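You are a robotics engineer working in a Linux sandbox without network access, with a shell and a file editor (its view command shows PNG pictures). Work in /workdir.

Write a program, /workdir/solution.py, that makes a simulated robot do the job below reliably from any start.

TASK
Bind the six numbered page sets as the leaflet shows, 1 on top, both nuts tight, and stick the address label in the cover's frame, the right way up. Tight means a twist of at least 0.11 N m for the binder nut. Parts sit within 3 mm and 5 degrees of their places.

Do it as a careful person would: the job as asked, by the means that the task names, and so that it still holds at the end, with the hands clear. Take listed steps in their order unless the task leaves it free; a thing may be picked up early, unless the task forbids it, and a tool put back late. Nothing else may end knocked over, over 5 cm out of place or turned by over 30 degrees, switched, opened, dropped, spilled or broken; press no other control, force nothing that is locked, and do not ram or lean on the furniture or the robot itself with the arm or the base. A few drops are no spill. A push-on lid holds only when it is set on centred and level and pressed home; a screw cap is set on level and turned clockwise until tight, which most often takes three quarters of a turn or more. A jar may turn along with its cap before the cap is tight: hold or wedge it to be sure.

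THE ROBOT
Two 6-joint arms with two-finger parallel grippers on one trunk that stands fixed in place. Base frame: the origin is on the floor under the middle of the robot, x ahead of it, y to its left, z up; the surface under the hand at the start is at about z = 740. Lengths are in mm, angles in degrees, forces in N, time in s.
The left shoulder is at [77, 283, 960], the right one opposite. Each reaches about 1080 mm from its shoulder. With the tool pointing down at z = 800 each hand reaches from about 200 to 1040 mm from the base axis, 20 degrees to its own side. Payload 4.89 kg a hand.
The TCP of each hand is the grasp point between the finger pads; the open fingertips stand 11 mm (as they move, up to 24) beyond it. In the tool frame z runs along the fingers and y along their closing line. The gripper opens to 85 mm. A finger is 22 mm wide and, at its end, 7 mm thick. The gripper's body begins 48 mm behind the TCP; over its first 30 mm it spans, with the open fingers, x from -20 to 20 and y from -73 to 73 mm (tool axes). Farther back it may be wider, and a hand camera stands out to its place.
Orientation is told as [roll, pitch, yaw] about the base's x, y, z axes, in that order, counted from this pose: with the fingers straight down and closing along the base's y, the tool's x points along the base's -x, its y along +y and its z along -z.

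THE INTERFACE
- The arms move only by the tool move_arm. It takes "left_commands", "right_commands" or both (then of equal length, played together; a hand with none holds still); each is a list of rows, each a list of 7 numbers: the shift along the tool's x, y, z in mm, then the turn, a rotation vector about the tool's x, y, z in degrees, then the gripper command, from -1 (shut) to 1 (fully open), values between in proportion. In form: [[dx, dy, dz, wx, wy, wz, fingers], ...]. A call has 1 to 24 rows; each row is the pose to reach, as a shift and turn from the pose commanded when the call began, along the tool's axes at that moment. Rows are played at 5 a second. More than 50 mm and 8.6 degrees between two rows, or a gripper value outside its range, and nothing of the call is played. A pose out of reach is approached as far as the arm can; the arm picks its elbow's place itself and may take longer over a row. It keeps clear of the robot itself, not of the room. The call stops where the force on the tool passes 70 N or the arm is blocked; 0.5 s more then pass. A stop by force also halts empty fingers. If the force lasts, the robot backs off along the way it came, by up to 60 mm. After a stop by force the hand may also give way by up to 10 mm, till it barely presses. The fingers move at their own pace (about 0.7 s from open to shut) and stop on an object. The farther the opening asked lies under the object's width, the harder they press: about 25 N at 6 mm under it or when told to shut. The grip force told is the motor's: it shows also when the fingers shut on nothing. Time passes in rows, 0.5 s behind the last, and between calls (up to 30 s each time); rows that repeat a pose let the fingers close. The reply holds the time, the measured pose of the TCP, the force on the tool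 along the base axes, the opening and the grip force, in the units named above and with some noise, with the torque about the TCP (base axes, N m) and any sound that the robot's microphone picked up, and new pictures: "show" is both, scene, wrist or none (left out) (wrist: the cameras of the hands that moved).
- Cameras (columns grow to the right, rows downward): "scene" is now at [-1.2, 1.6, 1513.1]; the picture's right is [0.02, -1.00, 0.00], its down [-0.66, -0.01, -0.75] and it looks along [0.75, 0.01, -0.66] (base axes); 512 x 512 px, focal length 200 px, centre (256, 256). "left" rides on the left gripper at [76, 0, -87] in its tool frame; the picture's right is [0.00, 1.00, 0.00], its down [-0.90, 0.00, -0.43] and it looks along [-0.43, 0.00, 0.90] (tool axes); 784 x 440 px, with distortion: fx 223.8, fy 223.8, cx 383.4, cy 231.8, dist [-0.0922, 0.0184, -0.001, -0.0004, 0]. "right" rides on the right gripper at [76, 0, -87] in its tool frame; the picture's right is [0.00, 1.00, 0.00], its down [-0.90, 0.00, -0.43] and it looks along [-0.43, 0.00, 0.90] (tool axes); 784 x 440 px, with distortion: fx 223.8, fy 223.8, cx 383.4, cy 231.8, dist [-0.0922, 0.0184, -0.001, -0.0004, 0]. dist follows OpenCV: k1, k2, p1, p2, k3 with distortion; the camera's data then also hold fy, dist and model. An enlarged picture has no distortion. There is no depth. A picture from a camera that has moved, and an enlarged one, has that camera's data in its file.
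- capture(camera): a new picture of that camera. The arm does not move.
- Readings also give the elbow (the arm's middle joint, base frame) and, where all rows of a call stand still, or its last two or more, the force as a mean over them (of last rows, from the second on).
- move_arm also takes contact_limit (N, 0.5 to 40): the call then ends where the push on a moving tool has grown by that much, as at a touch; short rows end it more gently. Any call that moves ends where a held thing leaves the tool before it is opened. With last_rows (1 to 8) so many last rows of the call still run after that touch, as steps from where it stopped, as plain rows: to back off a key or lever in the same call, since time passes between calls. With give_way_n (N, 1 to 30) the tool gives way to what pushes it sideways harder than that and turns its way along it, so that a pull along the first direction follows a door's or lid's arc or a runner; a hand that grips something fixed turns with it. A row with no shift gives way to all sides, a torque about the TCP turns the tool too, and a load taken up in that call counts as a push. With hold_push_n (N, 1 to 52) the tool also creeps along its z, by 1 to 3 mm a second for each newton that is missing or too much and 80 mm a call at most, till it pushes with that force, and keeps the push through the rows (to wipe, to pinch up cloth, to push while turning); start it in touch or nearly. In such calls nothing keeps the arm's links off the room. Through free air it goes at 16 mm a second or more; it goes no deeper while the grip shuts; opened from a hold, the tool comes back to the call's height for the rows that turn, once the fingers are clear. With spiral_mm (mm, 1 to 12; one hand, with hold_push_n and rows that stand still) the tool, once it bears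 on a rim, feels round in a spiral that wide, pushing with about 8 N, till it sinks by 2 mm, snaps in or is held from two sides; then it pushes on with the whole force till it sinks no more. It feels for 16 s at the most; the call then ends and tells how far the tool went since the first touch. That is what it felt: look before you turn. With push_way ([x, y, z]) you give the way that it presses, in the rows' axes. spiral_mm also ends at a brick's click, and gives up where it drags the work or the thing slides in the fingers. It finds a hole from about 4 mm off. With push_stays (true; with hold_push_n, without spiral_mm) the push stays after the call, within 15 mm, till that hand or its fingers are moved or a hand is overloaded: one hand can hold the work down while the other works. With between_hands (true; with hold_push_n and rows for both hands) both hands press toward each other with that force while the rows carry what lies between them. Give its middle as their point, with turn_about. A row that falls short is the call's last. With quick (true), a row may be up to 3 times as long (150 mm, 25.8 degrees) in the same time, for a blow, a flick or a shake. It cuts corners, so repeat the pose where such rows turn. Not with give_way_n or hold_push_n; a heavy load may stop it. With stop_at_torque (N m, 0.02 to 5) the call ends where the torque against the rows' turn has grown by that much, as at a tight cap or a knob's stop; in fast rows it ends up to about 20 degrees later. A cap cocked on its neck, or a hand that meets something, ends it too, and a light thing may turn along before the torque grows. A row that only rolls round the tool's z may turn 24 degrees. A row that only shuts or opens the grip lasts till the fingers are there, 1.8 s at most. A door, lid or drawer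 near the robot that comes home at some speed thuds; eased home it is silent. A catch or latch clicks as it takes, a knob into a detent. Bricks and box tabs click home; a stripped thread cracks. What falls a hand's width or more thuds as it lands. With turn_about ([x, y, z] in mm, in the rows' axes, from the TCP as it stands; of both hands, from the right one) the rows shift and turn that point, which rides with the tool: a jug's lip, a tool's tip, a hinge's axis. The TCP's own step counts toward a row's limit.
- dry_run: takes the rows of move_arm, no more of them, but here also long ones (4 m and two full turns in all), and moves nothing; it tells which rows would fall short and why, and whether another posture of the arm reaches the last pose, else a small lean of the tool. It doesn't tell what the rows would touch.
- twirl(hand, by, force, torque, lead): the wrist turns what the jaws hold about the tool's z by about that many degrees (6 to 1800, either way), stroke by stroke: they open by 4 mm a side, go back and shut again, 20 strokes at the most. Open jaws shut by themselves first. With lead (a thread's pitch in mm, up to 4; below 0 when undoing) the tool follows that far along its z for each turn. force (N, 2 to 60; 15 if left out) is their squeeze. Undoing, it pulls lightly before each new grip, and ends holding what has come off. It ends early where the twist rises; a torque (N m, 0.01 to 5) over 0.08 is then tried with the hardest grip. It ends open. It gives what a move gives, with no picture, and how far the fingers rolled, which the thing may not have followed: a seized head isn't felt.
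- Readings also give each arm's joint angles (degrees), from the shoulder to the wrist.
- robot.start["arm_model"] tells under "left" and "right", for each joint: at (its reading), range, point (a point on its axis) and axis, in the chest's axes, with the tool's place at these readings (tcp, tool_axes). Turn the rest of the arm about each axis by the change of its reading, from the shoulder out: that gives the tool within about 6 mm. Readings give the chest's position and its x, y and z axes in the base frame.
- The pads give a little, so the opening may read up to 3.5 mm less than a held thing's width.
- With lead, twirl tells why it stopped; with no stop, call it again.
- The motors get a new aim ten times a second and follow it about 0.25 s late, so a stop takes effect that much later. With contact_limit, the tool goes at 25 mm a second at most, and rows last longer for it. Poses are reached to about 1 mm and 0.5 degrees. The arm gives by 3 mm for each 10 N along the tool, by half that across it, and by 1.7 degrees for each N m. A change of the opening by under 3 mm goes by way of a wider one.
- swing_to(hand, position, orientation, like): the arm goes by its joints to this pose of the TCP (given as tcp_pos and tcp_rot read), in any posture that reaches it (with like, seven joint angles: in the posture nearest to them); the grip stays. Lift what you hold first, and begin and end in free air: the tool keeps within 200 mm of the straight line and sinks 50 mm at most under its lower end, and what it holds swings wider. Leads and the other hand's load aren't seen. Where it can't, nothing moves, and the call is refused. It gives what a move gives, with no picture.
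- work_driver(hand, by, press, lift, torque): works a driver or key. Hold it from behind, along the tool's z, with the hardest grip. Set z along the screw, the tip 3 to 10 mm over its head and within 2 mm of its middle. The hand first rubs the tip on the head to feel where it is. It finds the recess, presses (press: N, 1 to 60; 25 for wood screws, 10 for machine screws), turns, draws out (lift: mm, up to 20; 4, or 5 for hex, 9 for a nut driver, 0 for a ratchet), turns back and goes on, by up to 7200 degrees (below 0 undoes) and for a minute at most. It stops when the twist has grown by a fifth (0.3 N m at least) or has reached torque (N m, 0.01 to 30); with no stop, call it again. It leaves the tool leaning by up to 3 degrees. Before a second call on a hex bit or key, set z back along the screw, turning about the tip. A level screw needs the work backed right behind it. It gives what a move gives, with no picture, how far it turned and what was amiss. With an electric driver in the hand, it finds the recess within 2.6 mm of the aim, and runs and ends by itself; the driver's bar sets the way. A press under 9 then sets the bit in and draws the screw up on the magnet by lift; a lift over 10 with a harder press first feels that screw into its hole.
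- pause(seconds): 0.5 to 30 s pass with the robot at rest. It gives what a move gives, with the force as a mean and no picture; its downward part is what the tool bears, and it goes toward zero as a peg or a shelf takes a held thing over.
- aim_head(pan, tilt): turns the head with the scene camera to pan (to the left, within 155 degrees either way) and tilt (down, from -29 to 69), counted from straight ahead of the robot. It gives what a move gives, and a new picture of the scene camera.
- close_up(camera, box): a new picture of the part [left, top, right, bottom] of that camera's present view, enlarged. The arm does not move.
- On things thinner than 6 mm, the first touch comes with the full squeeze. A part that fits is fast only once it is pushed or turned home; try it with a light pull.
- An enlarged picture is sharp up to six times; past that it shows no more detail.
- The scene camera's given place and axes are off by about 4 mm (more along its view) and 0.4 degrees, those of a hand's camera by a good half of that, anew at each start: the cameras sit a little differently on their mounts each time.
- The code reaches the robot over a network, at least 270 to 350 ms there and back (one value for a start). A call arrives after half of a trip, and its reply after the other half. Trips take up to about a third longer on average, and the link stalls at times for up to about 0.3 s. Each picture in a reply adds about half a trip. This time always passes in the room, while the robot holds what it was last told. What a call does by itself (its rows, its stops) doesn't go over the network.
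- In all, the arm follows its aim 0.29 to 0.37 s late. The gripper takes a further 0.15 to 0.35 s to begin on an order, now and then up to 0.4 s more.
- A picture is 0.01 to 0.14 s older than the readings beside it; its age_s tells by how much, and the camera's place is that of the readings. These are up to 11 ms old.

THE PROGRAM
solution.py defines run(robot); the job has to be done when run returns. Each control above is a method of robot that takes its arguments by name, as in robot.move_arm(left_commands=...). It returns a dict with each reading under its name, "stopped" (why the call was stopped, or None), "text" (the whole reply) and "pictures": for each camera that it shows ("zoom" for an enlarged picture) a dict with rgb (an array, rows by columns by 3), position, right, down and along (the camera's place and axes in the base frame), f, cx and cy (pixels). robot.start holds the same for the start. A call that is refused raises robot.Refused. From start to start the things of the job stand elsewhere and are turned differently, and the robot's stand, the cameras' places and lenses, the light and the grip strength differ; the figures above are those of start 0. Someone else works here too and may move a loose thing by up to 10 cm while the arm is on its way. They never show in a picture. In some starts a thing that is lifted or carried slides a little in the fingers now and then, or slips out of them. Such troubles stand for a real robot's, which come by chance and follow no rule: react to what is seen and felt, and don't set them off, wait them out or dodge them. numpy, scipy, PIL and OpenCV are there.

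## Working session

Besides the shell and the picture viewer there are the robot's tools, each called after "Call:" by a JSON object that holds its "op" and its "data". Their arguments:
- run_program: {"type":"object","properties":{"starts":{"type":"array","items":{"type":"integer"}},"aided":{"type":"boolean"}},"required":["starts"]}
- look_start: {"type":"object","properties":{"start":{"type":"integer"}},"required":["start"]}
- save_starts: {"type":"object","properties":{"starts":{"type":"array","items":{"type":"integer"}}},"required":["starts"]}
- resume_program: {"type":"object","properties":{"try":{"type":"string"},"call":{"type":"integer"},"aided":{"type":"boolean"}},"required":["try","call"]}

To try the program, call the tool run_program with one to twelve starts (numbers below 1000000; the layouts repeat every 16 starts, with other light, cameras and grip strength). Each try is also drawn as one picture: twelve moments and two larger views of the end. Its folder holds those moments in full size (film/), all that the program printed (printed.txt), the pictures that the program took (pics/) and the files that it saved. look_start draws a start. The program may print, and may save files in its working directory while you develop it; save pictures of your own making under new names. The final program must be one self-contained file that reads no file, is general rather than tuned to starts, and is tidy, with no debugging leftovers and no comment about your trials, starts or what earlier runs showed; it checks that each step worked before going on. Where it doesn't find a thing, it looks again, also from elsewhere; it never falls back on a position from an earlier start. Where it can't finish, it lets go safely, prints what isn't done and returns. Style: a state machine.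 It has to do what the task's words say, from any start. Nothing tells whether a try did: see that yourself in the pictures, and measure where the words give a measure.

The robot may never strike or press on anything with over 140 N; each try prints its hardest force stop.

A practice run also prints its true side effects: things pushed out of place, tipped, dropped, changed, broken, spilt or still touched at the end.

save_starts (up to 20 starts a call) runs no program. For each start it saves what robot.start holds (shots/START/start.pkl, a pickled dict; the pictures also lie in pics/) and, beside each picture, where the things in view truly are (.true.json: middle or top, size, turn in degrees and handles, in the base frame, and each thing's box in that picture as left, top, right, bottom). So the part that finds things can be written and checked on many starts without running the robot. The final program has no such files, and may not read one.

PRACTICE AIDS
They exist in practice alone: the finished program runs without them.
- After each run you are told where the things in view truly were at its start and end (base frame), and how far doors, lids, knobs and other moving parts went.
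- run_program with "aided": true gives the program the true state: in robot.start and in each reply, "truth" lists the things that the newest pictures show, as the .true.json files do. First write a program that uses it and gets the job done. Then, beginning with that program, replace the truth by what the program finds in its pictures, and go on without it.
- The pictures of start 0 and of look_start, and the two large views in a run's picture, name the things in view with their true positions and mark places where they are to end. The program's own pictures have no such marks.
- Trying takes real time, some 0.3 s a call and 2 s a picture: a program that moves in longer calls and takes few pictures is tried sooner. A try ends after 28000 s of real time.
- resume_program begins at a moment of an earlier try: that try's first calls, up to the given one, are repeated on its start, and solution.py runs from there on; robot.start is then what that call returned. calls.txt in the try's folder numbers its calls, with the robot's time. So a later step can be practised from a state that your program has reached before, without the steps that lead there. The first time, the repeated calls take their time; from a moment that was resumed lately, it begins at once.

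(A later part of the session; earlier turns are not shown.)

Call:
{"op": "run_program", "data": {"starts": [278,279,280,281,282,283,284,285,286,287,288,289]}}

```text
start 278: the program ran to its end; ended at 1439 s after 733 calls; force stops 0; side effects: none; picture: runs/069_start278/film.png
truly, at the start (base frame, mm): red page set middle [755.0, 340.0, 839.0], turned -90.0 degrees; orange page set middle [857.0, 340.0, 851.0], turned -90.0 degrees; yellow page set middle [687.0, 340.0, 831.0], turned -90.0 degrees; green page set middle [823.0, 340.0, 847.0], turned -90.0 degrees; blue page set middle [721.0, 340.0, 835.0], turned -90.0 degrees; purple page set middle [789.0, 340.0, 843.0], turned -90.0 degrees; front cover middle [891.0, 340.0, 846.0], turned -90.0 degrees; address label middle [810.0, -345.0, 815.0], turned -94.0 degrees; clamp bar middle [864.0, -174.0, 744.0], turned 7.0 degrees; binder nut middle [826.0, -108.0, 746.0], turned -107.0 degrees; binder nut middle [849.0, -242.0, 746.0], turned -44.0 degrees; post binder middle [810.0, 50.0, 818.0], turned -90.0 degrees
truly, at the end (base frame, mm): red page set middle [803.0, 51.0, 816.0], turned -91.0 degrees; orange page set middle [803.0, 51.0, 814.0], turned -90.0 degrees; yellow page set middle [803.0, 50.0, 811.0], turned -90.0 degrees; green page set middle [803.0, 50.0, 809.0], turned -90.0 degrees; blue page set middle [803.0, 50.0, 807.0], turned -90.0 degrees; purple page set middle [802.0, 50.0, 804.0], turned -90.0 degrees; front cover middle [811.0, 49.0, 818.0], turned -90.0 degrees; address label middle [796.0, 48.0, 819.0], turned -91.0 degrees; clamp bar middle [873.0, 51.0, 824.0], turned -90.0 degrees; binder nut middle [874.0, 90.0, 834.0], turned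 55.0 degrees; binder nut middle [874.0, 10.0, 834.0], turned -29.0 degrees
pick_bar: the fingers came down on something
The binder is bound and labelled.

start 279: the program ran to its end; ended at 1360 s after 701 calls; force stops 0; side effects: none; picture: runs/069_start279/film.png
truly, at the start (base frame, mm): red page set middle [755.0, 340.0, 839.0], turned -90.0 degrees; orange page set middle [857.0, 340.0, 851.0], turned -90.0 degrees; yellow page set middle [687.0, 340.0, 831.0], turned -90.0 degrees; green page set middle [823.0, 340.0, 847.0], turned -90.0 degrees; blue page set middle [721.0, 340.0, 835.0], turned -90.0 degrees; purple page set middle [789.0, 340.0, 843.0], turned -90.0 degrees; front cover middle [891.0, 340.0, 846.0], turned -90.0 degrees; address label middle [771.0, -290.0, 815.0], turned -98.0 degrees; clamp bar middle [705.0, 33.0, 744.0], turned 58.0 degrees; binder nut middle [778.0, -123.0, 746.0], turned 94.0 degrees; binder nut middle [726.0, -78.0, 746.0], turned -35.0 degrees
truly, at the end (base frame, mm): red page set middle [801.0, 49.0, 816.0], turned -91.0 degrees; orange page set middle [801.0, 49.0, 814.0], turned -91.0 degrees; yellow page set middle [802.0, 50.0, 811.0], turned -91.0 degrees; green page set middle [802.0, 50.0, 809.0], turned -91.0 degrees; blue page set middle [801.0, 50.0, 807.0], turned -91.0 degrees; purple page set middle [802.0, 50.0, 804.0], turned -91.0 degrees; front cover middle [809.0, 50.0, 818.0], turned -91.0 degrees; address label middle [792.0, 51.0, 819.0], turned -91.0 degrees; clamp bar middle [872.0, 49.0, 824.0], turned 89.0 degrees; binder nut middle [873.0, 89.0, 834.0], turned 56.0 degrees; binder nut middle [871.0, 9.0, 834.0], turned -159.0 degrees
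The binder is bound and labelled.

start 280: the program ran to its end; ended at 1418 s after 698 calls; force stops 0; side effects: none; picture: runs/069_start280/film.png
truly, at the start (base frame, mm): red page set middle [755.0, 340.0, 839.0], turned -90.0 degrees; orange page set middle [857.0, 340.0, 851.0], turned -90.0 degrees; yellow page set middle [687.0, 340.0, 831.0], turned -90.0 degrees; green page set middle [823.0, 340.0, 847.0], turned -90.0 degrees; blue page set middle [721.0, 340.0, 835.0], turned -90.0 degrees; purple page set middle [789.0, 340.0, 843.0], turned -90.0 degrees; front cover middle [891.0, 340.0, 846.0], turned -90.0 degrees; address label middle [851.0, -256.0, 815.0], turned -104.0 degrees; clamp bar middle [683.0, -249.0, 744.0], turned -51.0 degrees; binder nut middle [889.0, -136.0, 746.0], turned -102.0 degrees; binder nut middle [722.0, -109.0, 746.0], turned 58.0 degrees
truly, at the end (base frame, mm): red page set middle [802.0, 49.0, 816.0], turned -90.0 degrees; orange page set middle [801.0, 49.0, 814.0], turned -90.0 degrees; yellow page set middle [801.0, 49.0, 811.0], turned -90.0 degrees; green page set middle [800.0, 49.0, 809.0], turned -90.0 degrees; blue page set middle [802.0, 49.0, 807.0], turned -91.0 degrees; purple page set middle [801.0, 50.0, 804.0], turned -91.0 degrees; front cover middle [811.0, 50.0, 818.0], turned -90.0 degrees; address label middle [795.0, 49.0, 819.0], turned -91.0 degrees; clamp bar middle [873.0, 50.0, 824.0], turned 90.0 degrees; binder nut middle [872.0, 9.0, 834.0], turned 133.0 degrees; binder nut middle [873.0, 89.0, 834.0], turned -32.0 degrees
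The binder is bound and labelled.

start 281: the program ran to its end; ended at 1284 s after 655 calls; force stops 0; side effects: none; picture: runs/069_start281/film.png
truly, at the start (base frame, mm): red page set middle [755.0, 290.0, 839.0], turned -90.0 degrees; orange page set middle [857.0, 290.0, 851.0], turned -90.0 degrees; yellow page set middle [687.0, 290.0, 831.0], turned -90.0 degrees; green page set middle [823.0, 290.0, 847.0], turned -90.0 degrees; blue page set middle [721.0, 290.0, 835.0], turned -90.0 degrees; purple page set middle [789.0, 290.0, 843.0], turned -90.0 degrees; front cover middle [891.0, 290.0, 846.0], turned -90.0 degrees; address label middle [874.0, -375.0, 815.0], turned -105.0 degrees; clamp bar middle [712.0, -232.0, 744.0], turned 72.0 degrees; binder nut middle [816.0, -231.0, 746.0], turned -80.0 degrees; binder nut middle [752.0, -391.0, 746.0], turned -8.0 degrees
truly, at the end (base frame, mm): red page set middle [801.0, 1.0, 816.0], turned -91.0 degrees; orange page set middle [801.0, 0.0, 814.0], turned -91.0 degrees; yellow page set middle [801.0, 0.0, 811.0], turned -91.0 degrees; green page set middle [801.0, 0.0, 809.0], turned -91.0 degrees; blue page set middle [801.0, 0.0, 807.0], turned -91.0 degrees; purple page set middle [801.0, 0.0, 804.0], turned -91.0 degrees; front cover middle [810.0, 0.0, 818.0], turned -91.0 degrees; address label middle [795.0, 0.0, 819.0], turned -90.0 degrees; clamp bar middle [872.0, -1.0, 824.0], turned 89.0 degrees; binder nut middle [873.0, 39.0, 834.0], turned -151.0 degrees; binder nut middle [872.0, -41.0, 834.0], turned -72.0 degrees
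The binder is bound and labelled.

start 282: the program ran to its end; ended at 1368 s after 689 calls; force stops 0; side effects: none; picture: runs/069_start282/film.png
truly, at the start (base frame, mm): red page set middle [755.0, 90.0, 839.0], turned -90.0 degrees; orange page set middle [857.0, 90.0, 851.0], turned -90.0 degrees; yellow page set middle [687.0, 90.0, 831.0], turned -90.0 degrees; green page set middle [823.0, 90.0, 847.0], turned -90.0 degrees; blue page set middle [721.0, 90.0, 835.0], turned -90.0 degrees; purple page set middle [789.0, 90.0, 843.0], turned -90.0 degrees; front cover middle [891.0, 90.0, 846.0], turned -90.0 degrees; address label middle [743.0, -595.0, 815.0], turned -75.0 degrees; clamp bar middle [931.0, -78.0, 744.0], turned 104.0 degrees; binder nut middle [843.0, -450.0, 746.0], turned -95.0 degrees; binder nut middle [765.0, -377.0, 746.0], turned 75.0 degrees; post binder middle [810.0, -200.0, 818.0], turned -90.0 degrees
truly, at the end (base frame, mm): red page set middle [803.0, -199.0, 816.0], turned -90.0 degrees; orange page set middle [802.0, -199.0, 814.0], turned -90.0 degrees; yellow page set middle [803.0, -198.0, 811.0], turned -90.0 degrees; green page set middle [803.0, -198.0, 809.0], turned -90.0 degrees; blue page set middle [803.0, -200.0, 807.0], turned -90.0 degrees; purple page set middle [803.0, -200.0, 804.0], turned -90.0 degrees; front cover middle [812.0, -200.0, 818.0], turned -90.0 degrees; address label middle [797.0, -200.0, 819.0], turned -90.0 degrees; clamp bar middle [873.0, -199.0, 824.0], turned -90.0 degrees; binder nut middle [873.0, -159.0, 834.0], turned -180.0 degrees; binder nut middle [873.0, -239.0, 834.0], turned 9.0 degrees
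The binder is bound and labelled.

start 283: the program ran to its end; ended at 1294 s after 618 calls; force stops 0; side effects: none; picture: runs/069_start283/film.png
truly, at the start (base frame, mm): red page set middle [805.0, 240.0, 839.0], turned -90.0 degrees; orange page set middle [907.0, 240.0, 851.0], turned -90.0 degrees; yellow page set middle [737.0, 240.0, 831.0], turned -90.0 degrees; green page set middle [873.0, 240.0, 847.0], turned -90.0 degrees; blue page set middle [771.0, 240.0, 835.0], turned -90.0 degrees; purple page set middle [839.0, 240.0, 843.0], turned -90.0 degrees; front cover middle [941.0, 240.0, 846.0], turned -90.0 degrees; address label middle [751.0, -423.0, 815.0], turned -68.0 degrees; clamp bar middle [940.0, -258.0, 744.0], turned -20.0 degrees; binder nut middle [722.0, -149.0, 746.0], turned -34.0 degrees; binder nut middle [788.0, -271.0, 746.0], turned 89.0 degrees; label feeder middle [797.0, -404.0, 777.0], turned -68.0 degrees; post binder middle [860.0, -50.0, 818.0], turned -90.0 degrees
truly, at the end (base frame, mm): red page set middle [852.0, -50.0, 816.0], turned -91.0 degrees; orange page set middle [852.0, -50.0, 814.0], turned -91.0 degrees; yellow page set middle [852.0, -50.0, 811.0], turned -91.0 degrees; green page set middle [852.0, -50.0, 809.0], turned -91.0 degrees; blue page set middle [852.0, -50.0, 807.0], turned -91.0 degrees; purple page set middle [851.0, -50.0, 804.0], turned -90.0 degrees; front cover middle [860.0, -50.0, 818.0], turned -91.0 degrees; address label middle [845.0, -50.0, 819.0], turned -91.0 degrees; clamp bar middle [922.0, -52.0, 824.0], turned 89.0 degrees; binder nut middle [923.0, -11.0, 834.0], turned -109.0 degrees; binder nut middle [922.0, -91.0, 834.0],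 turned 38.0 degrees
The binder is bound and labelled.

start 284: the program ran to its end; ended at 1333 s after 666 calls; force stops 0; side effects: none; picture: runs/069_start284/film.png
truly, at the start (base frame, mm): red page set middle [755.0, 340.0, 839.0], turned -90.0 degrees; orange page set middle [857.0, 340.0, 851.0], turned -90.0 degrees; yellow page set middle [687.0, 340.0, 831.0], turned -90.0 degrees; green page set middle [823.0, 340.0, 847.0], turned -90.0 degrees; blue page set middle [721.0, 340.0, 835.0], turned -90.0 degrees; purple page set middle [789.0, 340.0, 843.0], turned -90.0 degrees; front cover middle [891.0, 340.0, 846.0], turned -90.0 degrees; address label middle [876.0, -253.0, 815.0], turned -89.0 degrees; clamp bar middle [752.0, -115.0, 744.0], turned 1.0 degrees; binder nut middle [832.0, -223.0, 746.0], turned 29.0 degrees; binder nut middle [715.0, -287.0, 746.0], turned 124.0 degrees; post binder middle [810.0, 50.0, 818.0], turned -90.0 degrees
truly, at the end (base frame, mm): red page set middle [801.0, 48.0, 816.0], turned -90.0 degrees; orange page set middle [801.0, 50.0, 814.0], turned -90.0 degrees; yellow page set middle [801.0, 50.0, 811.0], turned -90.0 degrees; green page set middle [801.0, 50.0, 809.0], turned -90.0 degrees; blue page set middle [801.0, 50.0, 807.0], turned -90.0 degrees; purple page set middle [802.0, 50.0, 804.0], turned -91.0 degrees; front cover middle [811.0, 48.0, 818.0], turned -90.0 degrees; address label middle [795.0, 48.0, 819.0], turned -89.0 degrees; clamp bar middle [872.0, 48.0, 824.0], turned 90.0 degrees; binder nut middle [872.0, 9.0, 834.0], turned -29.0 degrees; binder nut middle [873.0, 89.0, 834.0], turned 56.0 degrees
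pick_nut: the nut is not between the fingers
The binder is bound and labelled.

start 285: the program ran to its end; ended at 1269 s after 638 calls; force stops 0; side effects: none; picture: runs/069_start285/film.png
truly, at the start (base frame, mm): red page set middle [755.0, 290.0, 839.0], turned -90.0 degrees; orange page set middle [857.0, 290.0, 851.0], turned -90.0 degrees; yellow page set middle [687.0, 290.0, 831.0], turned -90.0 degrees; green page set middle [823.0, 290.0, 847.0], turned -90.0 degrees; blue page set middle [721.0, 290.0, 835.0], turned -90.0 degrees; purple page set middle [789.0, 290.0, 843.0], turned -90.0 degrees; front cover middle [891.0, 290.0, 846.0], turned -90.0 degrees; address label middle [786.0, -387.0, 815.0], turned -98.0 degrees; clamp bar middle [656.0, -106.0, 744.0], turned -123.0 degrees; binder nut middle [846.0, -174.0, 746.0], turned -74.0 degrees; binder nut middle [851.0, -261.0, 746.0], turned -40.0 degrees; post binder middle [810.0, 0.0, 818.0], turned -90.0 degrees
truly, at the end (base frame, mm): red page set middle [803.0, -1.0, 816.0], turned -91.0 degrees; orange page set middle [802.0, -1.0, 814.0], turned -91.0 degrees; yellow page set middle [802.0, -1.0, 811.0], turned -90.0 degrees; green page set middle [802.0, -1.0, 809.0], turned -90.0 degrees; blue page set middle [802.0, -1.0, 807.0], turned -90.0 degrees; purple page set middle [802.0, -1.0, 804.0], turned -90.0 degrees; front cover middle [811.0, -1.0, 818.0], turned -91.0 degrees; address label middle [796.0, 0.0, 819.0], turned -90.0 degrees; clamp bar middle [872.0, -1.0, 824.0], turned -90.0 degrees; binder nut middle [873.0, 39.0, 834.0], turned -163.0 degrees; binder nut middle [873.0, -41.0, 834.0], turned -107.0 degrees
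pick_nut: the nut is not between the fingers
The binder is bound and labelled.

start 286: the program ran to its end; ended at 1268 s after 626 calls; force stops 0; side effects: none; picture: runs/069_start286/film.png
truly, at the start (base frame, mm): red page set middle [805.0, 190.0, 839.0], turned -90.0 degrees; orange page set middle [907.0, 190.0, 851.0], turned -90.0 degrees; yellow page set middle [737.0, 190.0, 831.0], turned -90.0 degrees; green page set middle [873.0, 190.0, 847.0], turned -90.0 degrees; blue page set middle [771.0, 190.0, 835.0], turned -90.0 degrees; purple page set middle [839.0, 190.0, 843.0], turned -90.0 degrees; front cover middle [941.0, 190.0, 846.0], turned -90.0 degrees; address label middle [724.0, -498.0, 815.0], turned -78.0 degrees; clamp bar middle [945.0, -340.0, 744.0], turned 67.0 degrees; binder nut middle [702.0, -345.0, 746.0], turned 89.0 degrees; binder nut middle [806.0, -264.0, 746.0], turned -93.0 degrees; label feeder middle [771.0, -488.0, 777.0], turned -78.0 degrees; post binder middle [860.0, -100.0, 818.0], turned -90.0 degrees
truly, at the end (base frame, mm): red page set middle [852.0, -100.0, 816.0], turned -91.0 degrees; orange page set middle [852.0, -101.0, 814.0], turned -91.0 degrees; yellow page set middle [852.0, -101.0, 811.0], turned -91.0 degrees; green page set middle [852.0, -101.0, 809.0], turned -91.0 degrees; blue page set middle [852.0, -100.0, 807.0], turned -91.0 degrees; purple page set middle [851.0, -100.0, 804.0], turned -91.0 degrees; front cover middle [860.0, -102.0, 818.0], turned -91.0 degrees; address label middle [844.0, -102.0, 819.0], turned -91.0 degrees; clamp bar middle [922.0, -101.0, 824.0], turned 89.0 degrees; binder nut middle [923.0, -61.0, 834.0], turned 23.0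 degrees; binder nut middle [922.0, -141.0, 834.0], turned 146.0 degrees
The binder is bound and labelled.

start 287: the program ran to its end; ended at 1259 s after 631 calls; force stops 0; side effects: none; picture: runs/069_start287/film.png
truly, at the start (base frame, mm): red page set middle [755.0, 190.0, 839.0], turned -90.0 degrees; orange page set middle [857.0, 190.0, 851.0], turned -90.0 degrees; yellow page set middle [687.0, 190.0, 831.0], turned -90.0 degrees; green page set middle [823.0, 190.0, 847.0], turned -90.0 degrees; blue page set middle [721.0, 190.0, 835.0], turned -90.0 degrees; purple page set middle [789.0, 190.0, 843.0], turned -90.0 degrees; front cover middle [891.0, 190.0, 846.0], turned -90.0 degrees; address label middle [847.0, -417.0, 815.0], turned -75.0 degrees; clamp bar middle [707.0, -574.0, 744.0], turned -107.0 degrees; binder nut middle [771.0, -440.0, 746.0], turned -177.0 degrees; binder nut middle [771.0, -378.0, 746.0], turned 120.0 degrees; post binder middle [810.0, -100.0, 818.0], turned -90.0 degrees
truly, at the end (base frame, mm): red page set middle [803.0, -99.0, 816.0], turned -90.0 degrees; orange page set middle [803.0, -99.0, 814.0], turned -90.0 degrees; yellow page set middle [803.0, -99.0, 811.0], turned -90.0 degrees; green page set middle [803.0, -99.0, 809.0], turned -90.0 degrees; blue page set middle [803.0, -99.0, 807.0], turned -90.0 degrees; purple page set middle [803.0, -99.0, 804.0], turned -90.0 degrees; front cover middle [811.0, -97.0, 818.0], turned -91.0 degrees; address label middle [796.0, -97.0, 819.0], turned -92.0 degrees; clamp bar middle [873.0, -99.0, 824.0], turned -90.0 degrees; binder nut middle [874.0, -139.0, 834.0], turned 126.0 degrees; binder nut middle [873.0, -59.0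, 834.0], turned 50.0 degrees
The binder is bound and labelled.

start 288: the program ran to its end; ended at 210 s after 140 calls; force stops 0; side effects: none; picture: runs/069_start288/film.png
truly, at the start (base frame, mm): red page set middle [755.0, 290.0, 839.0], turned -90.0 degrees; orange page set middle [857.0, 290.0, 851.0], turned -90.0 degrees; yellow page set middle [687.0, 290.0, 831.0], turned -90.0 degrees; green page set middle [823.0, 290.0, 847.0], turned -90.0 degrees; blue page set middle [721.0, 290.0, 835.0], turned -90.0 degrees; purple page set middle [789.0, 290.0, 843.0], turned -90.0 degrees; front cover middle [891.0, 290.0, 846.0], turned -90.0 degrees; address label middle [882.0, -410.0, 815.0], turned -88.0 degrees; clamp bar middle [695.0, -38.0, 744.0], turned -96.0 degrees; binder nut middle [956.0, -254.0, 746.0], turned -116.0 degrees; binder nut middle [714.0, -234.0, 746.0], turned 123.0 degrees; post binder middle [810.0, 0.0, 818.0], turned -90.0 degrees
truly, at the end (base frame, mm): red page set middle [755.0, 290.0, 839.0], turned -90.0 degrees; orange page set middle [857.0, 290.0, 851.0], turned -90.0 degrees; yellow page set middle [687.0, 290.0, 831.0], turned -90.0 degrees; green page set middle [823.0, 290.0, 847.0], turned -90.0 degrees; blue page set middle [721.0, 290.0, 835.0], turned -90.0 degrees; purple page set middle [789.0, 290.0, 843.0], turned -90.0 degrees; front cover middle [891.0, 290.0, 846.0], turned -90.0 degrees; address label middle [882.0, -410.0, 815.0], turned -88.0 degrees; clamp bar middle [695.0, -38.0, 744.0], turned -96.0 degrees; binder nut middle [956.0, -254.0, 746.0], turned -116.0 degrees; binder nut middle [714.0, -234.0, 746.0], turned 123.0 degrees
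survey: the rack's tabs are not in sight
survey: the rack's tabs are not in sight
survey: the rack's tabs are not in sight
survey: the rack's tabs are not in sight
survey: the rack's tabs are not in sight
survey: the rack's tabs are not in sight
survey: the rack's tabs are not in sight
survey: the rack's tabs are not in sight
survey: the rack's tabs are not in sight
survey: the rack's tabs are not in sight
Not done: page set 6, page set 5, page set 4, page set 3, page set 2, page set 1, front cover, clamp bar, nut, nut, label

start 289: the program ran to its end; ended at 1580 s after 805 calls; force stops 0; side effects: none; picture: runs/069_start289/film.png
truly, at the start (base frame, mm): red page set middle [805.0, 390.0, 839.0], turned -90.0 degrees; orange page set middle [907.0, 390.0, 851.0], turned -90.0 degrees; yellow page set middle [737.0, 390.0, 831.0], turned -90.0 degrees; green page set middle [873.0, 390.0, 847.0], turned -90.0 degrees; blue page set middle [771.0, 390.0, 835.0], turned -90.0 degrees; purple page set middle [839.0, 390.0, 843.0], turned -90.0 degrees; front cover middle [941.0, 390.0, 846.0], turned -90.0 degrees; address label middle [835.0, -320.0, 815.0], turned -69.0 degrees; clamp bar middle [1001.0, 58.0, 744.0], turned 109.0 degrees; binder nut middle [751.0, -170.0, 746.0], turned -49.0 degrees; binder nut middle [740.0, -15.0, 746.0], turned -126.0 degrees
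truly, at the end (base frame, mm): red page set middle [851.0, 101.0, 816.0], turned -91.0 degrees; orange page set middle [851.0, 101.0, 814.0], turned -91.0 degrees; yellow page set middle [851.0, 101.0, 811.0], turned -91.0 degrees; green page set middle [851.0, 100.0, 809.0], turned -91.0 degrees; blue page set middle [851.0, 100.0, 807.0], turned -91.0 degrees; purple page set middle [851.0, 101.0, 804.0], turned -91.0 degrees; front cover middle [860.0, 100.0, 818.0], turned -91.0 degrees; address label middle [843.0, 101.0, 819.0], turned -91.0 degrees; clamp bar middle [922.0, 100.0, 824.0], turned 89.0 degrees; binder nut middle [923.0, 139.0, 834.0], turned -126.0 degrees; binder nut middle [921.0, 59.0, 834.0], turned 159.0 degrees
pick_sheet: stopped in row 9 (left hand): the held thing left the tool; the commanded pose is now the measured one
The part has slipped out of the fingers.
The binder is bound and labelled.
```

```bash
cd /workdir; ls runs/069_start288/pics | head -30; cat src/b_vision.py; cat /tmp/mcnut.txt
```

```text
000_left.json
000_left.png
000_right.json
000_right.png
000_scene.json
000_scene.png
003_scene.json
003_scene.png
004_zoom.json
004_zoom.png
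005_zoom.json
005_zoom.png
006_zoom.json
006_zoom.png
007_zoom.json
007_zoom.png
011_zoom.json
011_zoom.png
012_zoom.json
012_zoom.png
013_zoom.json
013_zoom.png
014_zoom.json
014_zoom.png
020_scene.json
020_scene.png
021_zoom.json
021_zoom.png
022_zoom.json
022_zoom.png
# ---------------------------------------------------------------- pictures

class Picture:
    """An undistorted picture as white-balanced log colours, with its camera's pose."""

    def __init__(self, data, camera, bias):
        self.camera = camera
        self.focal, self.centre = data["f"], vec(data["cx"], data["cy"])
        colours = log_colours(data) - bias
        colours = np.where(data["rgb"] > 250, colours.max(axis=-1, keepdims=True), colours)     # where overexposed
        self.colours = colours - table_colour(colours).mean()

    def flat(self, plane, a, b):
        """The colours at the points a, b of a plane, and whether the picture shows them."""
        points = plane.p + a[..., None] * plane.R[:, 0] + b[..., None] * plane.R[:, 1]
        local = (points - self.camera.p) @ self.camera.R
        pixels = self.centre - 0.5 + self.focal * local[..., :2] / local[..., 2:].clip(1)
        shown = ((pixels >= 0) & (pixels < self.colours.shape[1::-1])).all(axis=-1)
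        colours = cv2.remap(self.colours, pixels.clip(-9, 9999).astype(np.float32), None,
                            cv2.INTER_LINEAR, borderMode=cv2.BORDER_REPLICATE)
        return colours, shown

    def ray(self, point, origin, normal):
        """Where the line of sight through a point meets another plane."""
        way = point - self.camera.p
        return self.camera.p + way * ((origin - self.camera.p) @ normal) / (way @ normal)


def log_colours(data):
    return np.log(data["rgb"].astype(np.float32) + 10)


def greenness(colours):
    return colours[..., 1] - (colours[..., 0] + colours[..., 2]) / 2


def table_like(colours):
    return ((greenness(colours) - 0.06) / 0.1).clip(0, 1)


def table_colour(colours):
    """The table's colour in a balanced picture, or the usual one if too little of it shows."""
    table = colours[(table_like(colours) > 0.9) & (colours[..., 1] < TABLE_TINT[1] + 0.35)]
    return np.median(table, axis=0) if len(table) > 500 else TABLE_TINT


def colour_bias(data):
    """What a camera adds to the log colours, from a picture of the table in the mostly grey room."""
    colours = log_colours(data)
    well_lit = colours[((data["rgb"] > 45) & (data["rgb"] < 250)).all(axis=-1)]
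    rough = np.median(well_lit - well_lit.mean(axis=1, keepdims=True), axis=0) + np.float32(4.35)
    return rough + table_colour(colours - rough) - TABLE_TINT


def greyness(colours):
    untinted = ((0.35 - np.abs(colours[..., 2] - colours[..., 0])) / 0.2).clip(0, 1)
    not_purple = ((greenness(colours) + 0.2) / 0.1).clip(0, 1)
    return untinted * not_purple * (1 - table_like(colours))


def pale_on_table(colours, res):
    return greyness(colours) * (colours[..., 0] / 0.35).clip(0, 1) - table_like(colours)


def grey_on_table(colours, res):
    return greyness(colours) - table_like(colours)


def grey_on_cover(colours, res):
    unprinted = cv2.morphologyEx(colours, cv2.MORPH_OPEN, np.ones((int(2 / res) * 2 + 1,) * 2))
    return 2 * greyness(unprinted) - 1


def bright(colours, res):
    return (colours[..., 0] / 0.5 - 0.3).clip(0, 1)


def blue_on_orange(colours, res):
    return (colours[..., 2] - colours[..., 0]).clip(-0.5, 0.4)


def redness(colours, res):
    return colours[..., 0]


def spots(colours, res):
    """How much each point differs from the surface around it."""
    coded = (colours * 70 + 128).clip(0, 255).astype(np.uint8)
    around = (cv2.medianBlur(coded, int(7.5 / res) * 2 + 1) - np.float32(127.5)) / 70
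    return np.linalg.norm(cv2.GaussianBlur(colours, (0, 0), 1) - around, axis=-1).clip(0, 0.4) / 0.4


def edges(colours, res):
    """The direction of the edges, as the cosine and sine of twice its angle; shadows count less."""
    tints = cv2.GaussianBlur(colours - 0.85 * colours.mean(axis=-1, keepdims=True), (0, 0), 1.3)
    along_b, along_a = np.gradient(tints, res, axis=(0, 1))
    doubled = ((along_a + 1j * along_b) ** 2).sum(axis=-1)
    strength = cv2.GaussianBlur((along_a ** 2 + along_b ** 2).sum(axis=-1), (0, 0), 0.7 / res)
    return np.dstack([doubled.real, doubled.imag]) / (strength[..., None] + 0.001)


def likeness(colours, colour):
    red = colours[..., 0] - colours[..., 1] - colour[0]
    blue = colours[..., 2] - colours[..., 1] - colour[1]
    bright = colours.mean(axis=-1) - colour[2]
    return np.exp(-(red ** 2 + blue ** 2) / 0.03 - bright ** 2 / 0.5)


def rim(distance, width):
    """Weights that compare a band inside an outline with a band outside it."""
    return -distance * np.exp(-distance ** 2 / (2 * width ** 2))


def rectangle(a, b, half_a, half_b):
    return np.maximum(np.abs(a) - half_a, np.abs(b) - half_b)


def island(distance, shore):
    """Weights that compare all of a thing with the ground around it, leaving out its sides."""
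    return (distance < 0) - 1.0 * ((distance > shore) & (distance < shore + 10))


def leaflet_foot(a, b):
    return rim(rectangle(a - 100, b, 100, 210), 12) * (a < 60)


def round_edge(offset, radius, width):
    """Weights for the edges that run round a centre, from each point's offset as a complex number."""
    doubled = np.exp(2j * np.angle(offset) - (abs(offset) - radius) ** 2 / (2 * width ** 2))
    return np.dstack([doubled.real, doubled.imag])


def nut_profile(a, b):
    return rim(np.minimum(rectangle(a - 2, b, 4.5, 11.5), rectangle(a + 2.5, b, 4, 5.5)), 2)


def frame_line(a, b):
    off = rectangle(a, b, 39.4, 56.4) / 1.2
    return (1 - off ** 2) * np.exp(-off ** 2 / 2)


# What to look for: a feature of the colours, weights over the thing's outline,
# half the size of that pattern, and the size of a cell.
Shape = namedtuple("Shape", "feature weights half res")
BINDER = Shape(blue_on_orange, lambda a, b: rim(rectangle(a, b, 76, 107), 5), (90, 120), 3.0)
LEAFLET = Shape(pale_on_table, leaflet_foot, (60, 240), 6.0)
BAR = Shape(pale_on_table, lambda a, b: island(rectangle(a, b, 73, 8), 8), (92, 27), 2.0)
NUT = Shape(grey_on_table, lambda a, b: island(np.hypot(a, b) - 11, 7), (29, 29), 2.0)
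BAR_ON_COVER = Shape(redness, lambda a, b: rim(rectangle(a, b, 75, 9), 1.5), (80, 14), 0.7)
LABEL = Shape(bright, lambda a, b: island(rectangle(a, b, 33, 49), 3), (47, 63), 3.0)
LABEL_EDGES = Shape(redness, lambda a, b: rim(rectangle(a, b, 34, 50), 1.0), (37, 53), 0.4)
FRAME = Shape(redness, frame_line, (44, 61), 0.4)
HOLE_PAIR = Shape(spots, lambda a, b: rim(np.hypot(a, np.abs(b) - POST_ASIDE) - 3.4, 1.0), (7, 47), 0.5)
HOLE = Shape(spots, lambda a, b: rim(np.hypot(a, b) - 3.4, 0.35), (8, 8), 0.15)
NUT_HOLE = Shape(spots, lambda a, b: rim(np.hypot(a, b) - 3.0, 0.4), (8, 8), 0.15)
NUT_OUTLINE = Shape(edges, lambda a, b: round_edge(a + 1j * b, 11.6, 0.4), (14, 14), 0.25)
NUT_COLLAR = Shape(edges, lambda a, b: round_edge(a + 1j * b, 6.0, 0.2), (9, 9), 0.2)
NUT_ON_RIM = Shape(grey_on_table, nut_profile, (12, 17), 0.5)

Hit = namedtuple("Hit", "score pose")


def against_ground(shape, place):
    """A shape as it stands out at a place, which is over the table or over the cover."""
    return shape._replace(feature=grey_on_cover) if place.p[2] > BACK_COVER else shape


def sheet_face(colour):
    return Shape(lambda colours, res: likeness(colours, colour),
                 lambda a, b: rim(rectangle(a, b, SHEET_DEPTH / 2, 105.5), 2.5), (82, 113), 1.0)


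def printed(picture, label):
    """The shape of the print on the label's far left part, as a picture shows it."""
    def weights(a, b):
        ink = picture.flat(label, a, b)[0][..., 0]
        part = rectangle(a - 14, b - 20, 19, 29) < 0
        return (ink - ink[part].mean()) * part

    return Shape(redness, weights, (36, 52), 0.4)


def grid(half, res):
    return np.meshgrid(*[np.arange(-n, n + 1) * res for n in np.ceil(np.array(half) / res)])


def summit(scores):
    """The highest cell of a map, to a fraction of a cell, counted from the map's middle."""
    row, column = np.unravel_index(scores.argmax(), scores.shape)
    place = []
    for line, k in ((scores[row], column), (scores[:, column], row)):
        bend = line[k - 1] - 2 * line[k] + line[k + 1] if 0 < k < len(line) - 1 else 0
        place.append(k - (len(line) - 1) / 2 + ((line[k - 1] - line[k + 1]) / (2 * bend) if bend else 0))
    return vec(*place), (row, column)


def find(picture, shape, plane, reach, angles=(0,), count=1):
    """The best places for a shape that lies in a plane, within reach of the plane's origin."""
    half = np.max([np.abs(turn(Z, angle)[:2, :2]) @ shape.half for angle in angles], axis=0)
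    colours, shown = picture.flat(plane, *grid(half + reach, shape.res))
    feature = shape.feature(colours, shape.res).astype(np.float32)
    feature[~shown] = np.median(feature)
    a, b = grid(half, shape.res)
    maps = []
    for angle in np.radians(angles):
        cos, sin = math.cos(angle), math.sin(angle)
        weights = shape.weights(a * cos + b * sin, b * cos - a * sin)
        weights /= np.where(weights > 0, weights.clip(0).sum(), (-weights).clip(0).sum())
        maps.append(cv2.matchTemplate(feature, weights.astype(np.float32), cv2.TM_CCORR))
    best, which = np.max(maps, axis=0), np.argmax(maps, axis=0)
    hits = []
    for _ in range(count):
        place, cell = summit(best)
        hits.append(Hit(float(best[cell]), plane @ level(*place * shape.res, 0, angles[which[cell]])))
        cv2.circle(best, (int(cell[1]), int(cell[0])), int(min(shape.half) / shape.res), -1.0, -1)
    return hits


def span(limit, step):
    return np.arange(-limit, limit + step / 2, step)


def pair_pose(first, second, normal):
    """The pose midway between two holes or posts, with y from the first to the second."""
    along = unit(second - first)
    return Pose((first + second) / 2, np.column_stack([np.cross(along, normal), along, normal]))


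def find_holes(picture, plane, reach, turned, sags=(0,)):
    """The pose of a part's two holes, which may sag below a plane, or None. Their spacing tells their distance."""
    hits = [find(picture, HOLE_PAIR, plane @ level(z=-sag), reach, span(turned, 1))[0] for sag in sags]
    rough = max(hits, key=lambda hit: hit.score).pose
    holes = [find(picture, HOLE, rough @ level(0, side * POST_ASIDE), 3.5)[0] for side in (-1, 1)]
    scale = 2 * POST_ASIDE / norm(holes[1].pose.p - holes[0].pose.p)
    if min(hole.score for hole in holes) > 0.25 and abs(scale - 1) < 0.07:
        eye = picture.camera.p
        return pair_pose(*[eye + scale * (hole.pose.p - eye) for hole in holes], plane.R[:, 2])
    return None


def find_nut(picture, top):
    """How far a nut is tilted (0, 90 or 180), and its pose with x along a level axis; or None."""
    NOTE("nut scores", *[find(picture, shape, top.moved(rise * Z), 7, angles)[0].score for shape, rise, angles in ((NUT_COLLAR, 0, (0,)), (NUT_HOLE, 0, (0,)), (against_ground(NUT_ON_RIM, top), 4, span(180, 10)))])
    for tilt, shape, rise, angles, least in ((180, NUT_COLLAR, 0, (0,), 1.3), (0, NUT_HOLE, 0, (0,), 0.45),
                                             (90, against_ground(NUT_ON_RIM, top), 4, span(180, 10), 1.45)):
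        hit = find(picture, shape, top.moved(rise * Z), 7, angles)[0]
        if hit.score > least:
            return tilt, hit.pose
    return None


def find_nut_on_post(picture, top):
    """The pose of the top of a nut that sits on a post, or None."""
    outline = find(picture, NUT_OUTLINE, top, 10)[0]
    hole = find(picture, NUT_HOLE, outline.pose, 3)[0]
    NOTE("nut on post", outline.score, hole.score, hole.pose.p - top.p, outline.pose.p - top.p)
    return hole.pose if outline.score > 0.75 and hole.score > 0.4 else None


def tip_outline(picture, tip, width):
    """Weights for the edges of a post's upper end, as the camera sees it."""
    foot = complex(*tip.inverse().at(*picture.ray(tip.p - 6 * Z, tip.p, Z))[:2])

    def weights(a, b):
        share = ((a + 1j * b) / foot).real.clip(0, 1)
        return round_edge(a + 1j * b - share * foot, 2.5, width) * (share < 1)[..., None]

    return weights


def find_post_tip(picture, guess, reach):
    """The pose of a bare post's tip, or None."""
    tip = find(picture, Shape(edges, tip_outline(picture, guess, 0.15), (7, 7), 0.15), guess, reach)[0]
    NOTE("tip", tip.score, tip.pose.p - guess.p)
    return tip.pose if tip.score > 1.4 else None


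def find_post_tips(picture, posts, reach):
    """The tips of the right and the left post, or None."""
    right, left = (tip_outline(picture, posts @ level(0, side * POST_ASIDE), 0.5) for side in (-1, 1))
    pair = Shape(edges, lambda a, b: right(a, b + POST_ASIDE) + left(a, b - POST_ASIDE), (8, 48), 0.3)
    rough = find(picture, pair, posts, reach, span(reach / 8, 0.5))[0].pose
    tips = [find_post_tip(picture, rough @ level(0, side * POST_ASIDE), reach / 2 - 1) for side in (-1, 1)]
    if all(tips) and abs(norm(tips[1].p - tips[0].p) - 2 * POST_ASIDE) < 9:
        return [tip.p for tip in tips]
    return None


def tab_map(picture, rack, sheet, slot, a, b):
    """How well a sheet's tab, or the cover's upper edge, shows over a slot, were the rack shifted by a, b."""
    tab = sheet.tab_aside is not None
    height = FIRST_SLOT_TOP + slot * SLOT_RISE + (TAB_HEIGHT / 2 if tab else -6)
    plane = rack.at_height(height) @ level(slot * SLOT_PITCH, sheet.tab_aside if tab else 0)
    colours, shown = picture.flat(plane, a, b)
    match = np.float32(likeness(colours, sheet.colour) * shown)
    return cv2.GaussianBlur(match, (0, 0), 4, sigmaY=5, borderType=cv2.BORDER_CONSTANT)


def find_slot(picture, rack, sheet, slots):
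    """The hindmost of these slots over which a sheet shows, or None."""
    NOTE("slots", slots, np.array([tab_map(picture, rack, sheet, slot, *grid((12, 14), 2.0)).max() for slot in slots]))
    a, b = grid((12, 14), 2.0)
    return max((slot for slot in slots if tab_map(picture, rack, sheet, slot, a, b).max() > 0.26), default=None)


def find_rack(picture, around, reach):
    """The pose of the rack's first slot and the slot of each sheet, read from the tabs; or None."""
    res = 2.0
    a, b = grid(reach, res)
    maps = np.array([[tab_map(picture, around, sheet, slot, a, b) for slot in range(len(SHEETS))] for sheet in SHEETS])
    _, (row, column) = summit(np.log(maps.max(axis=1) + 0.02).sum(axis=0))
    scores = maps[:, :, row, column]
    slots = [int(slot) for slot in scores[:-1].argmax(axis=1)]
    slots += [slot for slot in range(len(SHEETS)) if slot not in slots]
    if len(slots) != len(SHEETS) or scores[range(len(SHEETS)), slots].min() < 0.12:
        return None
    near = np.hypot(a - a[row, column], b - b[row, column]) < 12
    model = np.array([(slot * SLOT_PITCH, sheet.tab_aside) for sheet, slot in zip(SHEETS[:-1], slots)])
    seen = model + [summit(maps[k, slot] * near)[0] * res for k, slot in enumerate(slots[:-1])]
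    fit = least_squares(lambda v: (model @ turn(Z, v[2])[:2, :2].T + v[:2] - seen).ravel(),
                        [a[row, column], b[row, column], 0], loss="soft_l1").x
    return around @ level(fit[0], fit[1], 0, fit[2]), slots


def fit_mount(sightings, posts):
    """A hand camera's offset on its mount and the posts' pose from views of their tips, or None if these disagree."""
    def unpack(v):
        return Pose(v[:3], turn(v[3:6], 1)), posts @ level(v[6], v[7], 0, v[8])

    def misfit(v):
        mount, true_posts = unpack(v)
        errors = []
        for camera, tips in sightings:
            true_camera = camera @ mount
            for side, tip in zip((-1, 1), tips):
                way = true_camera.R @ camera.R.T @ (tip - camera.p)
                seen = true_camera.p + way * (POST_RIM - true_camera.p[2]) / way[2]
                errors += list((seen - true_posts.at(0, side * POST_ASIDE, 0))[:2] / 0.15)
        return np.r_[errors, v[:3] / (2, 2, 4), v[3:6] / 0.25]

    fit = least_squares(misfit, np.zeros(9))
    return unpack(fit.x) if np.abs(fit.fun[:-6]).max() < 7 else None


14 [ 802. -187.  740.] 95 0 the nut is out of reach [] 3
nut 16 [('ok0', 63), ('the nut is out of reach', 1), ('tilt0', 24), ('tilt10', 24), ('tilt18', 10), ('tilt32', 1), ('tilt40', 2), ('tilt56', 2)]
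```

View /workdir/runs/069_start288/film.png

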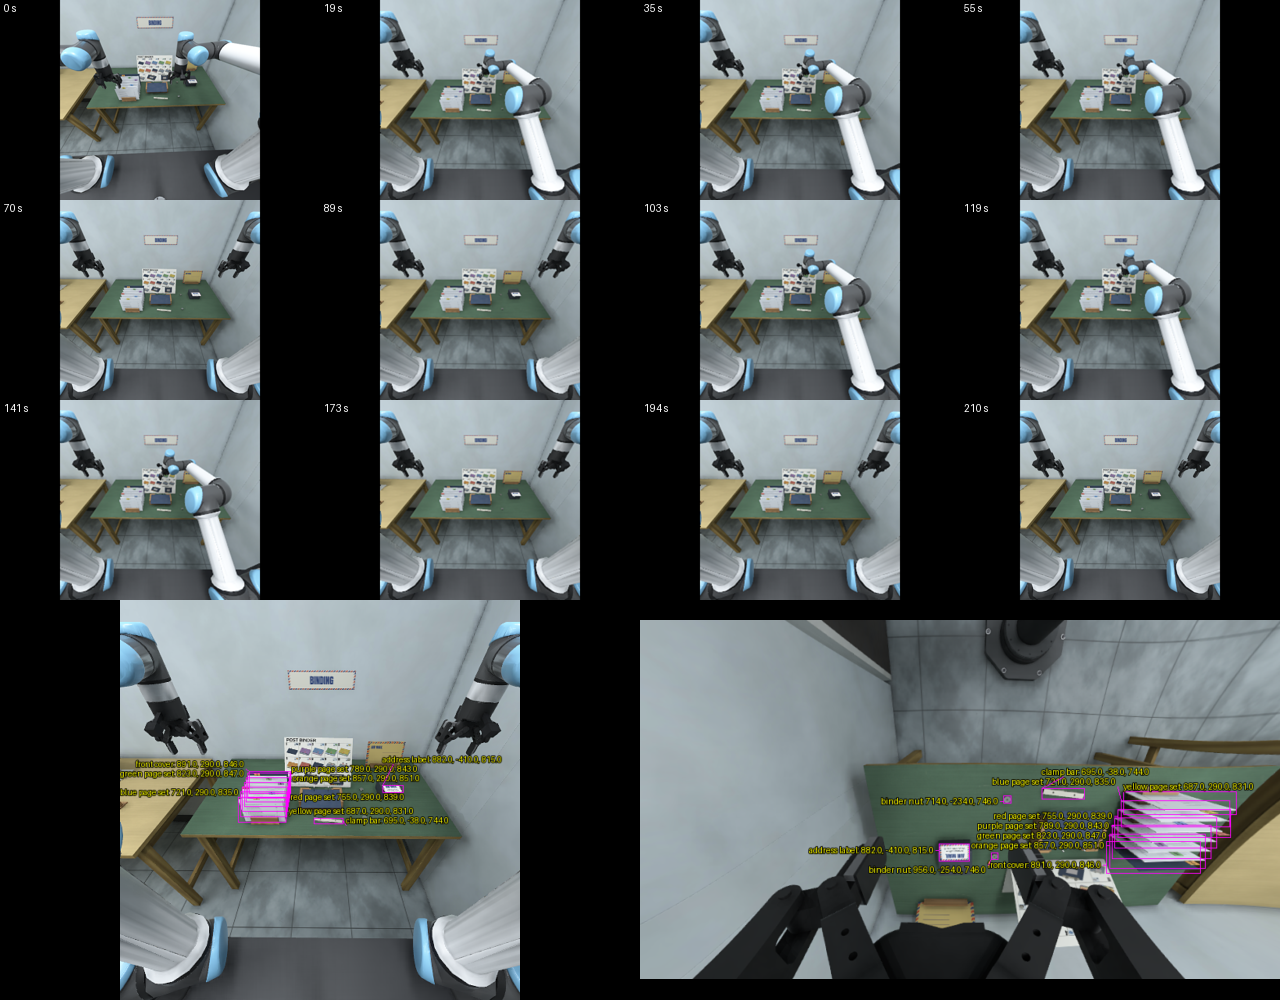

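```bash
cd /workdir; cat dev/off.py dev/casts.py | head -70; python3 -c "
from PIL import Image
fs=['runs/069_start288/pics/000_scene.png','runs/069_start288/pics/005_zoom.png','runs/069_start288/pics/013_zoom.png','runs/069_start287/pics/000_scene.png','runs/069_start287/pics/005_zoom.png','runs/069_start287/pics/009_zoom.png']
im=Image.new('RGB',(1536,1024))
for i,f in enumerate(fs): im.paste(Image.open(f).resize((512,512)),(i%3*512,i//3*512))
im.save('/tmp/m.png')"
```

```text
import sys,glob,json
exec(''.join(open('/workdir/src/'+f).read() for f in('a_base.py','b_vision.py','c_rig.py','d_job.py')))
from truth import L
from PIL import Image
np.set_printoptions(precision=2,suppress=True,linewidth=200)
def NOTE(*a): print('  #',*a)
def load(f,mount=None,cam=None):
    c=json.load(open(f.replace('.png','.json'))); c['rgb']=np.array(Image.open(f).convert('RGB'))
    cam=cam or 'scene'
    u=colour_bias({'rgb':np.array(Image.open(f.rsplit('/',1)[0]+f'/000_{cam}.png').convert('RGB'))})
    return Picture(c,Pose(vec(*c['position']),np.column_stack([c['right'],c['down'],c['along']]))@(mount or level()),u)
def zooms(run):
    """[(state, camera, file)]"""
    fs=sorted(glob.glob(f'/workdir/runs/{run}/pics/*zoom.png')); out=[]; st=None
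    for l in open(f'/workdir/runs/{run}/log.txt'):
        if l.startswith('=='): st=l.split()[1]
        elif 'close_up' in l and len(out)<len(fs): out.append((st,l.split()[3],fs[len(out)]))
    return out
array=np.array; float32=np.float32; Lie=lambda **k:k
def states(run):
    return [(int(l.split(' ',1)[0]),*eval(__import__('re').sub(r'<function .*? at 0x[0-9a-f]+>','None',l.split(' ',1)[1]))) for l in open(f'/workdir/runs/{run}/states.txt')]
def lay(run): return L[int(run.split('start')[1])%16]
import sys; sys.path.insert(0,'/workdir/dev')
from off import *
import os,re
rows=[];seen=set()
for d in sorted(glob.glob('/workdir/shots/*'))+sorted(glob.glob('/workdir/runs/*')):
    s=int(re.findall(r'\d+',d)[-1])
    if s in seen or not os.path.exists(d+'/pics/000_right.png'): continue
    seen.add(s)
    for cam in('scene','left','right'):
        rgb=np.array(Image.open(f'{d}/pics/000_{cam}.png').convert('RGB'))[::2,::2]
        c=log_colours({'rgb':rgb}); t=table_colour(c)
        n=((table_like(c)>0.9)&(c[...,1]<4.75)).sum()*4
        rows.append((s,cam,round(float(t[2]-t[0]),2),round(float(t.mean()),2),round(float(greenness(t)),2),int(n),round(float((rgb.max(-1)>250).mean()),3)))
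print(len(seen),'starts')
for k,name in((2,'cast'),(3,'bright'),(4,'green'),(5,'count'),(6,'sat')):
    r=sorted(rows,key=lambda r:r[k]); print(name,'median',r[len(r)//2][k]); print('  ',[(q[0],q[1][0],q[k]) for q in r[:8]]); print('  ',[(q[0],q[1][0],q[k]) for q in r[-8:]])
```

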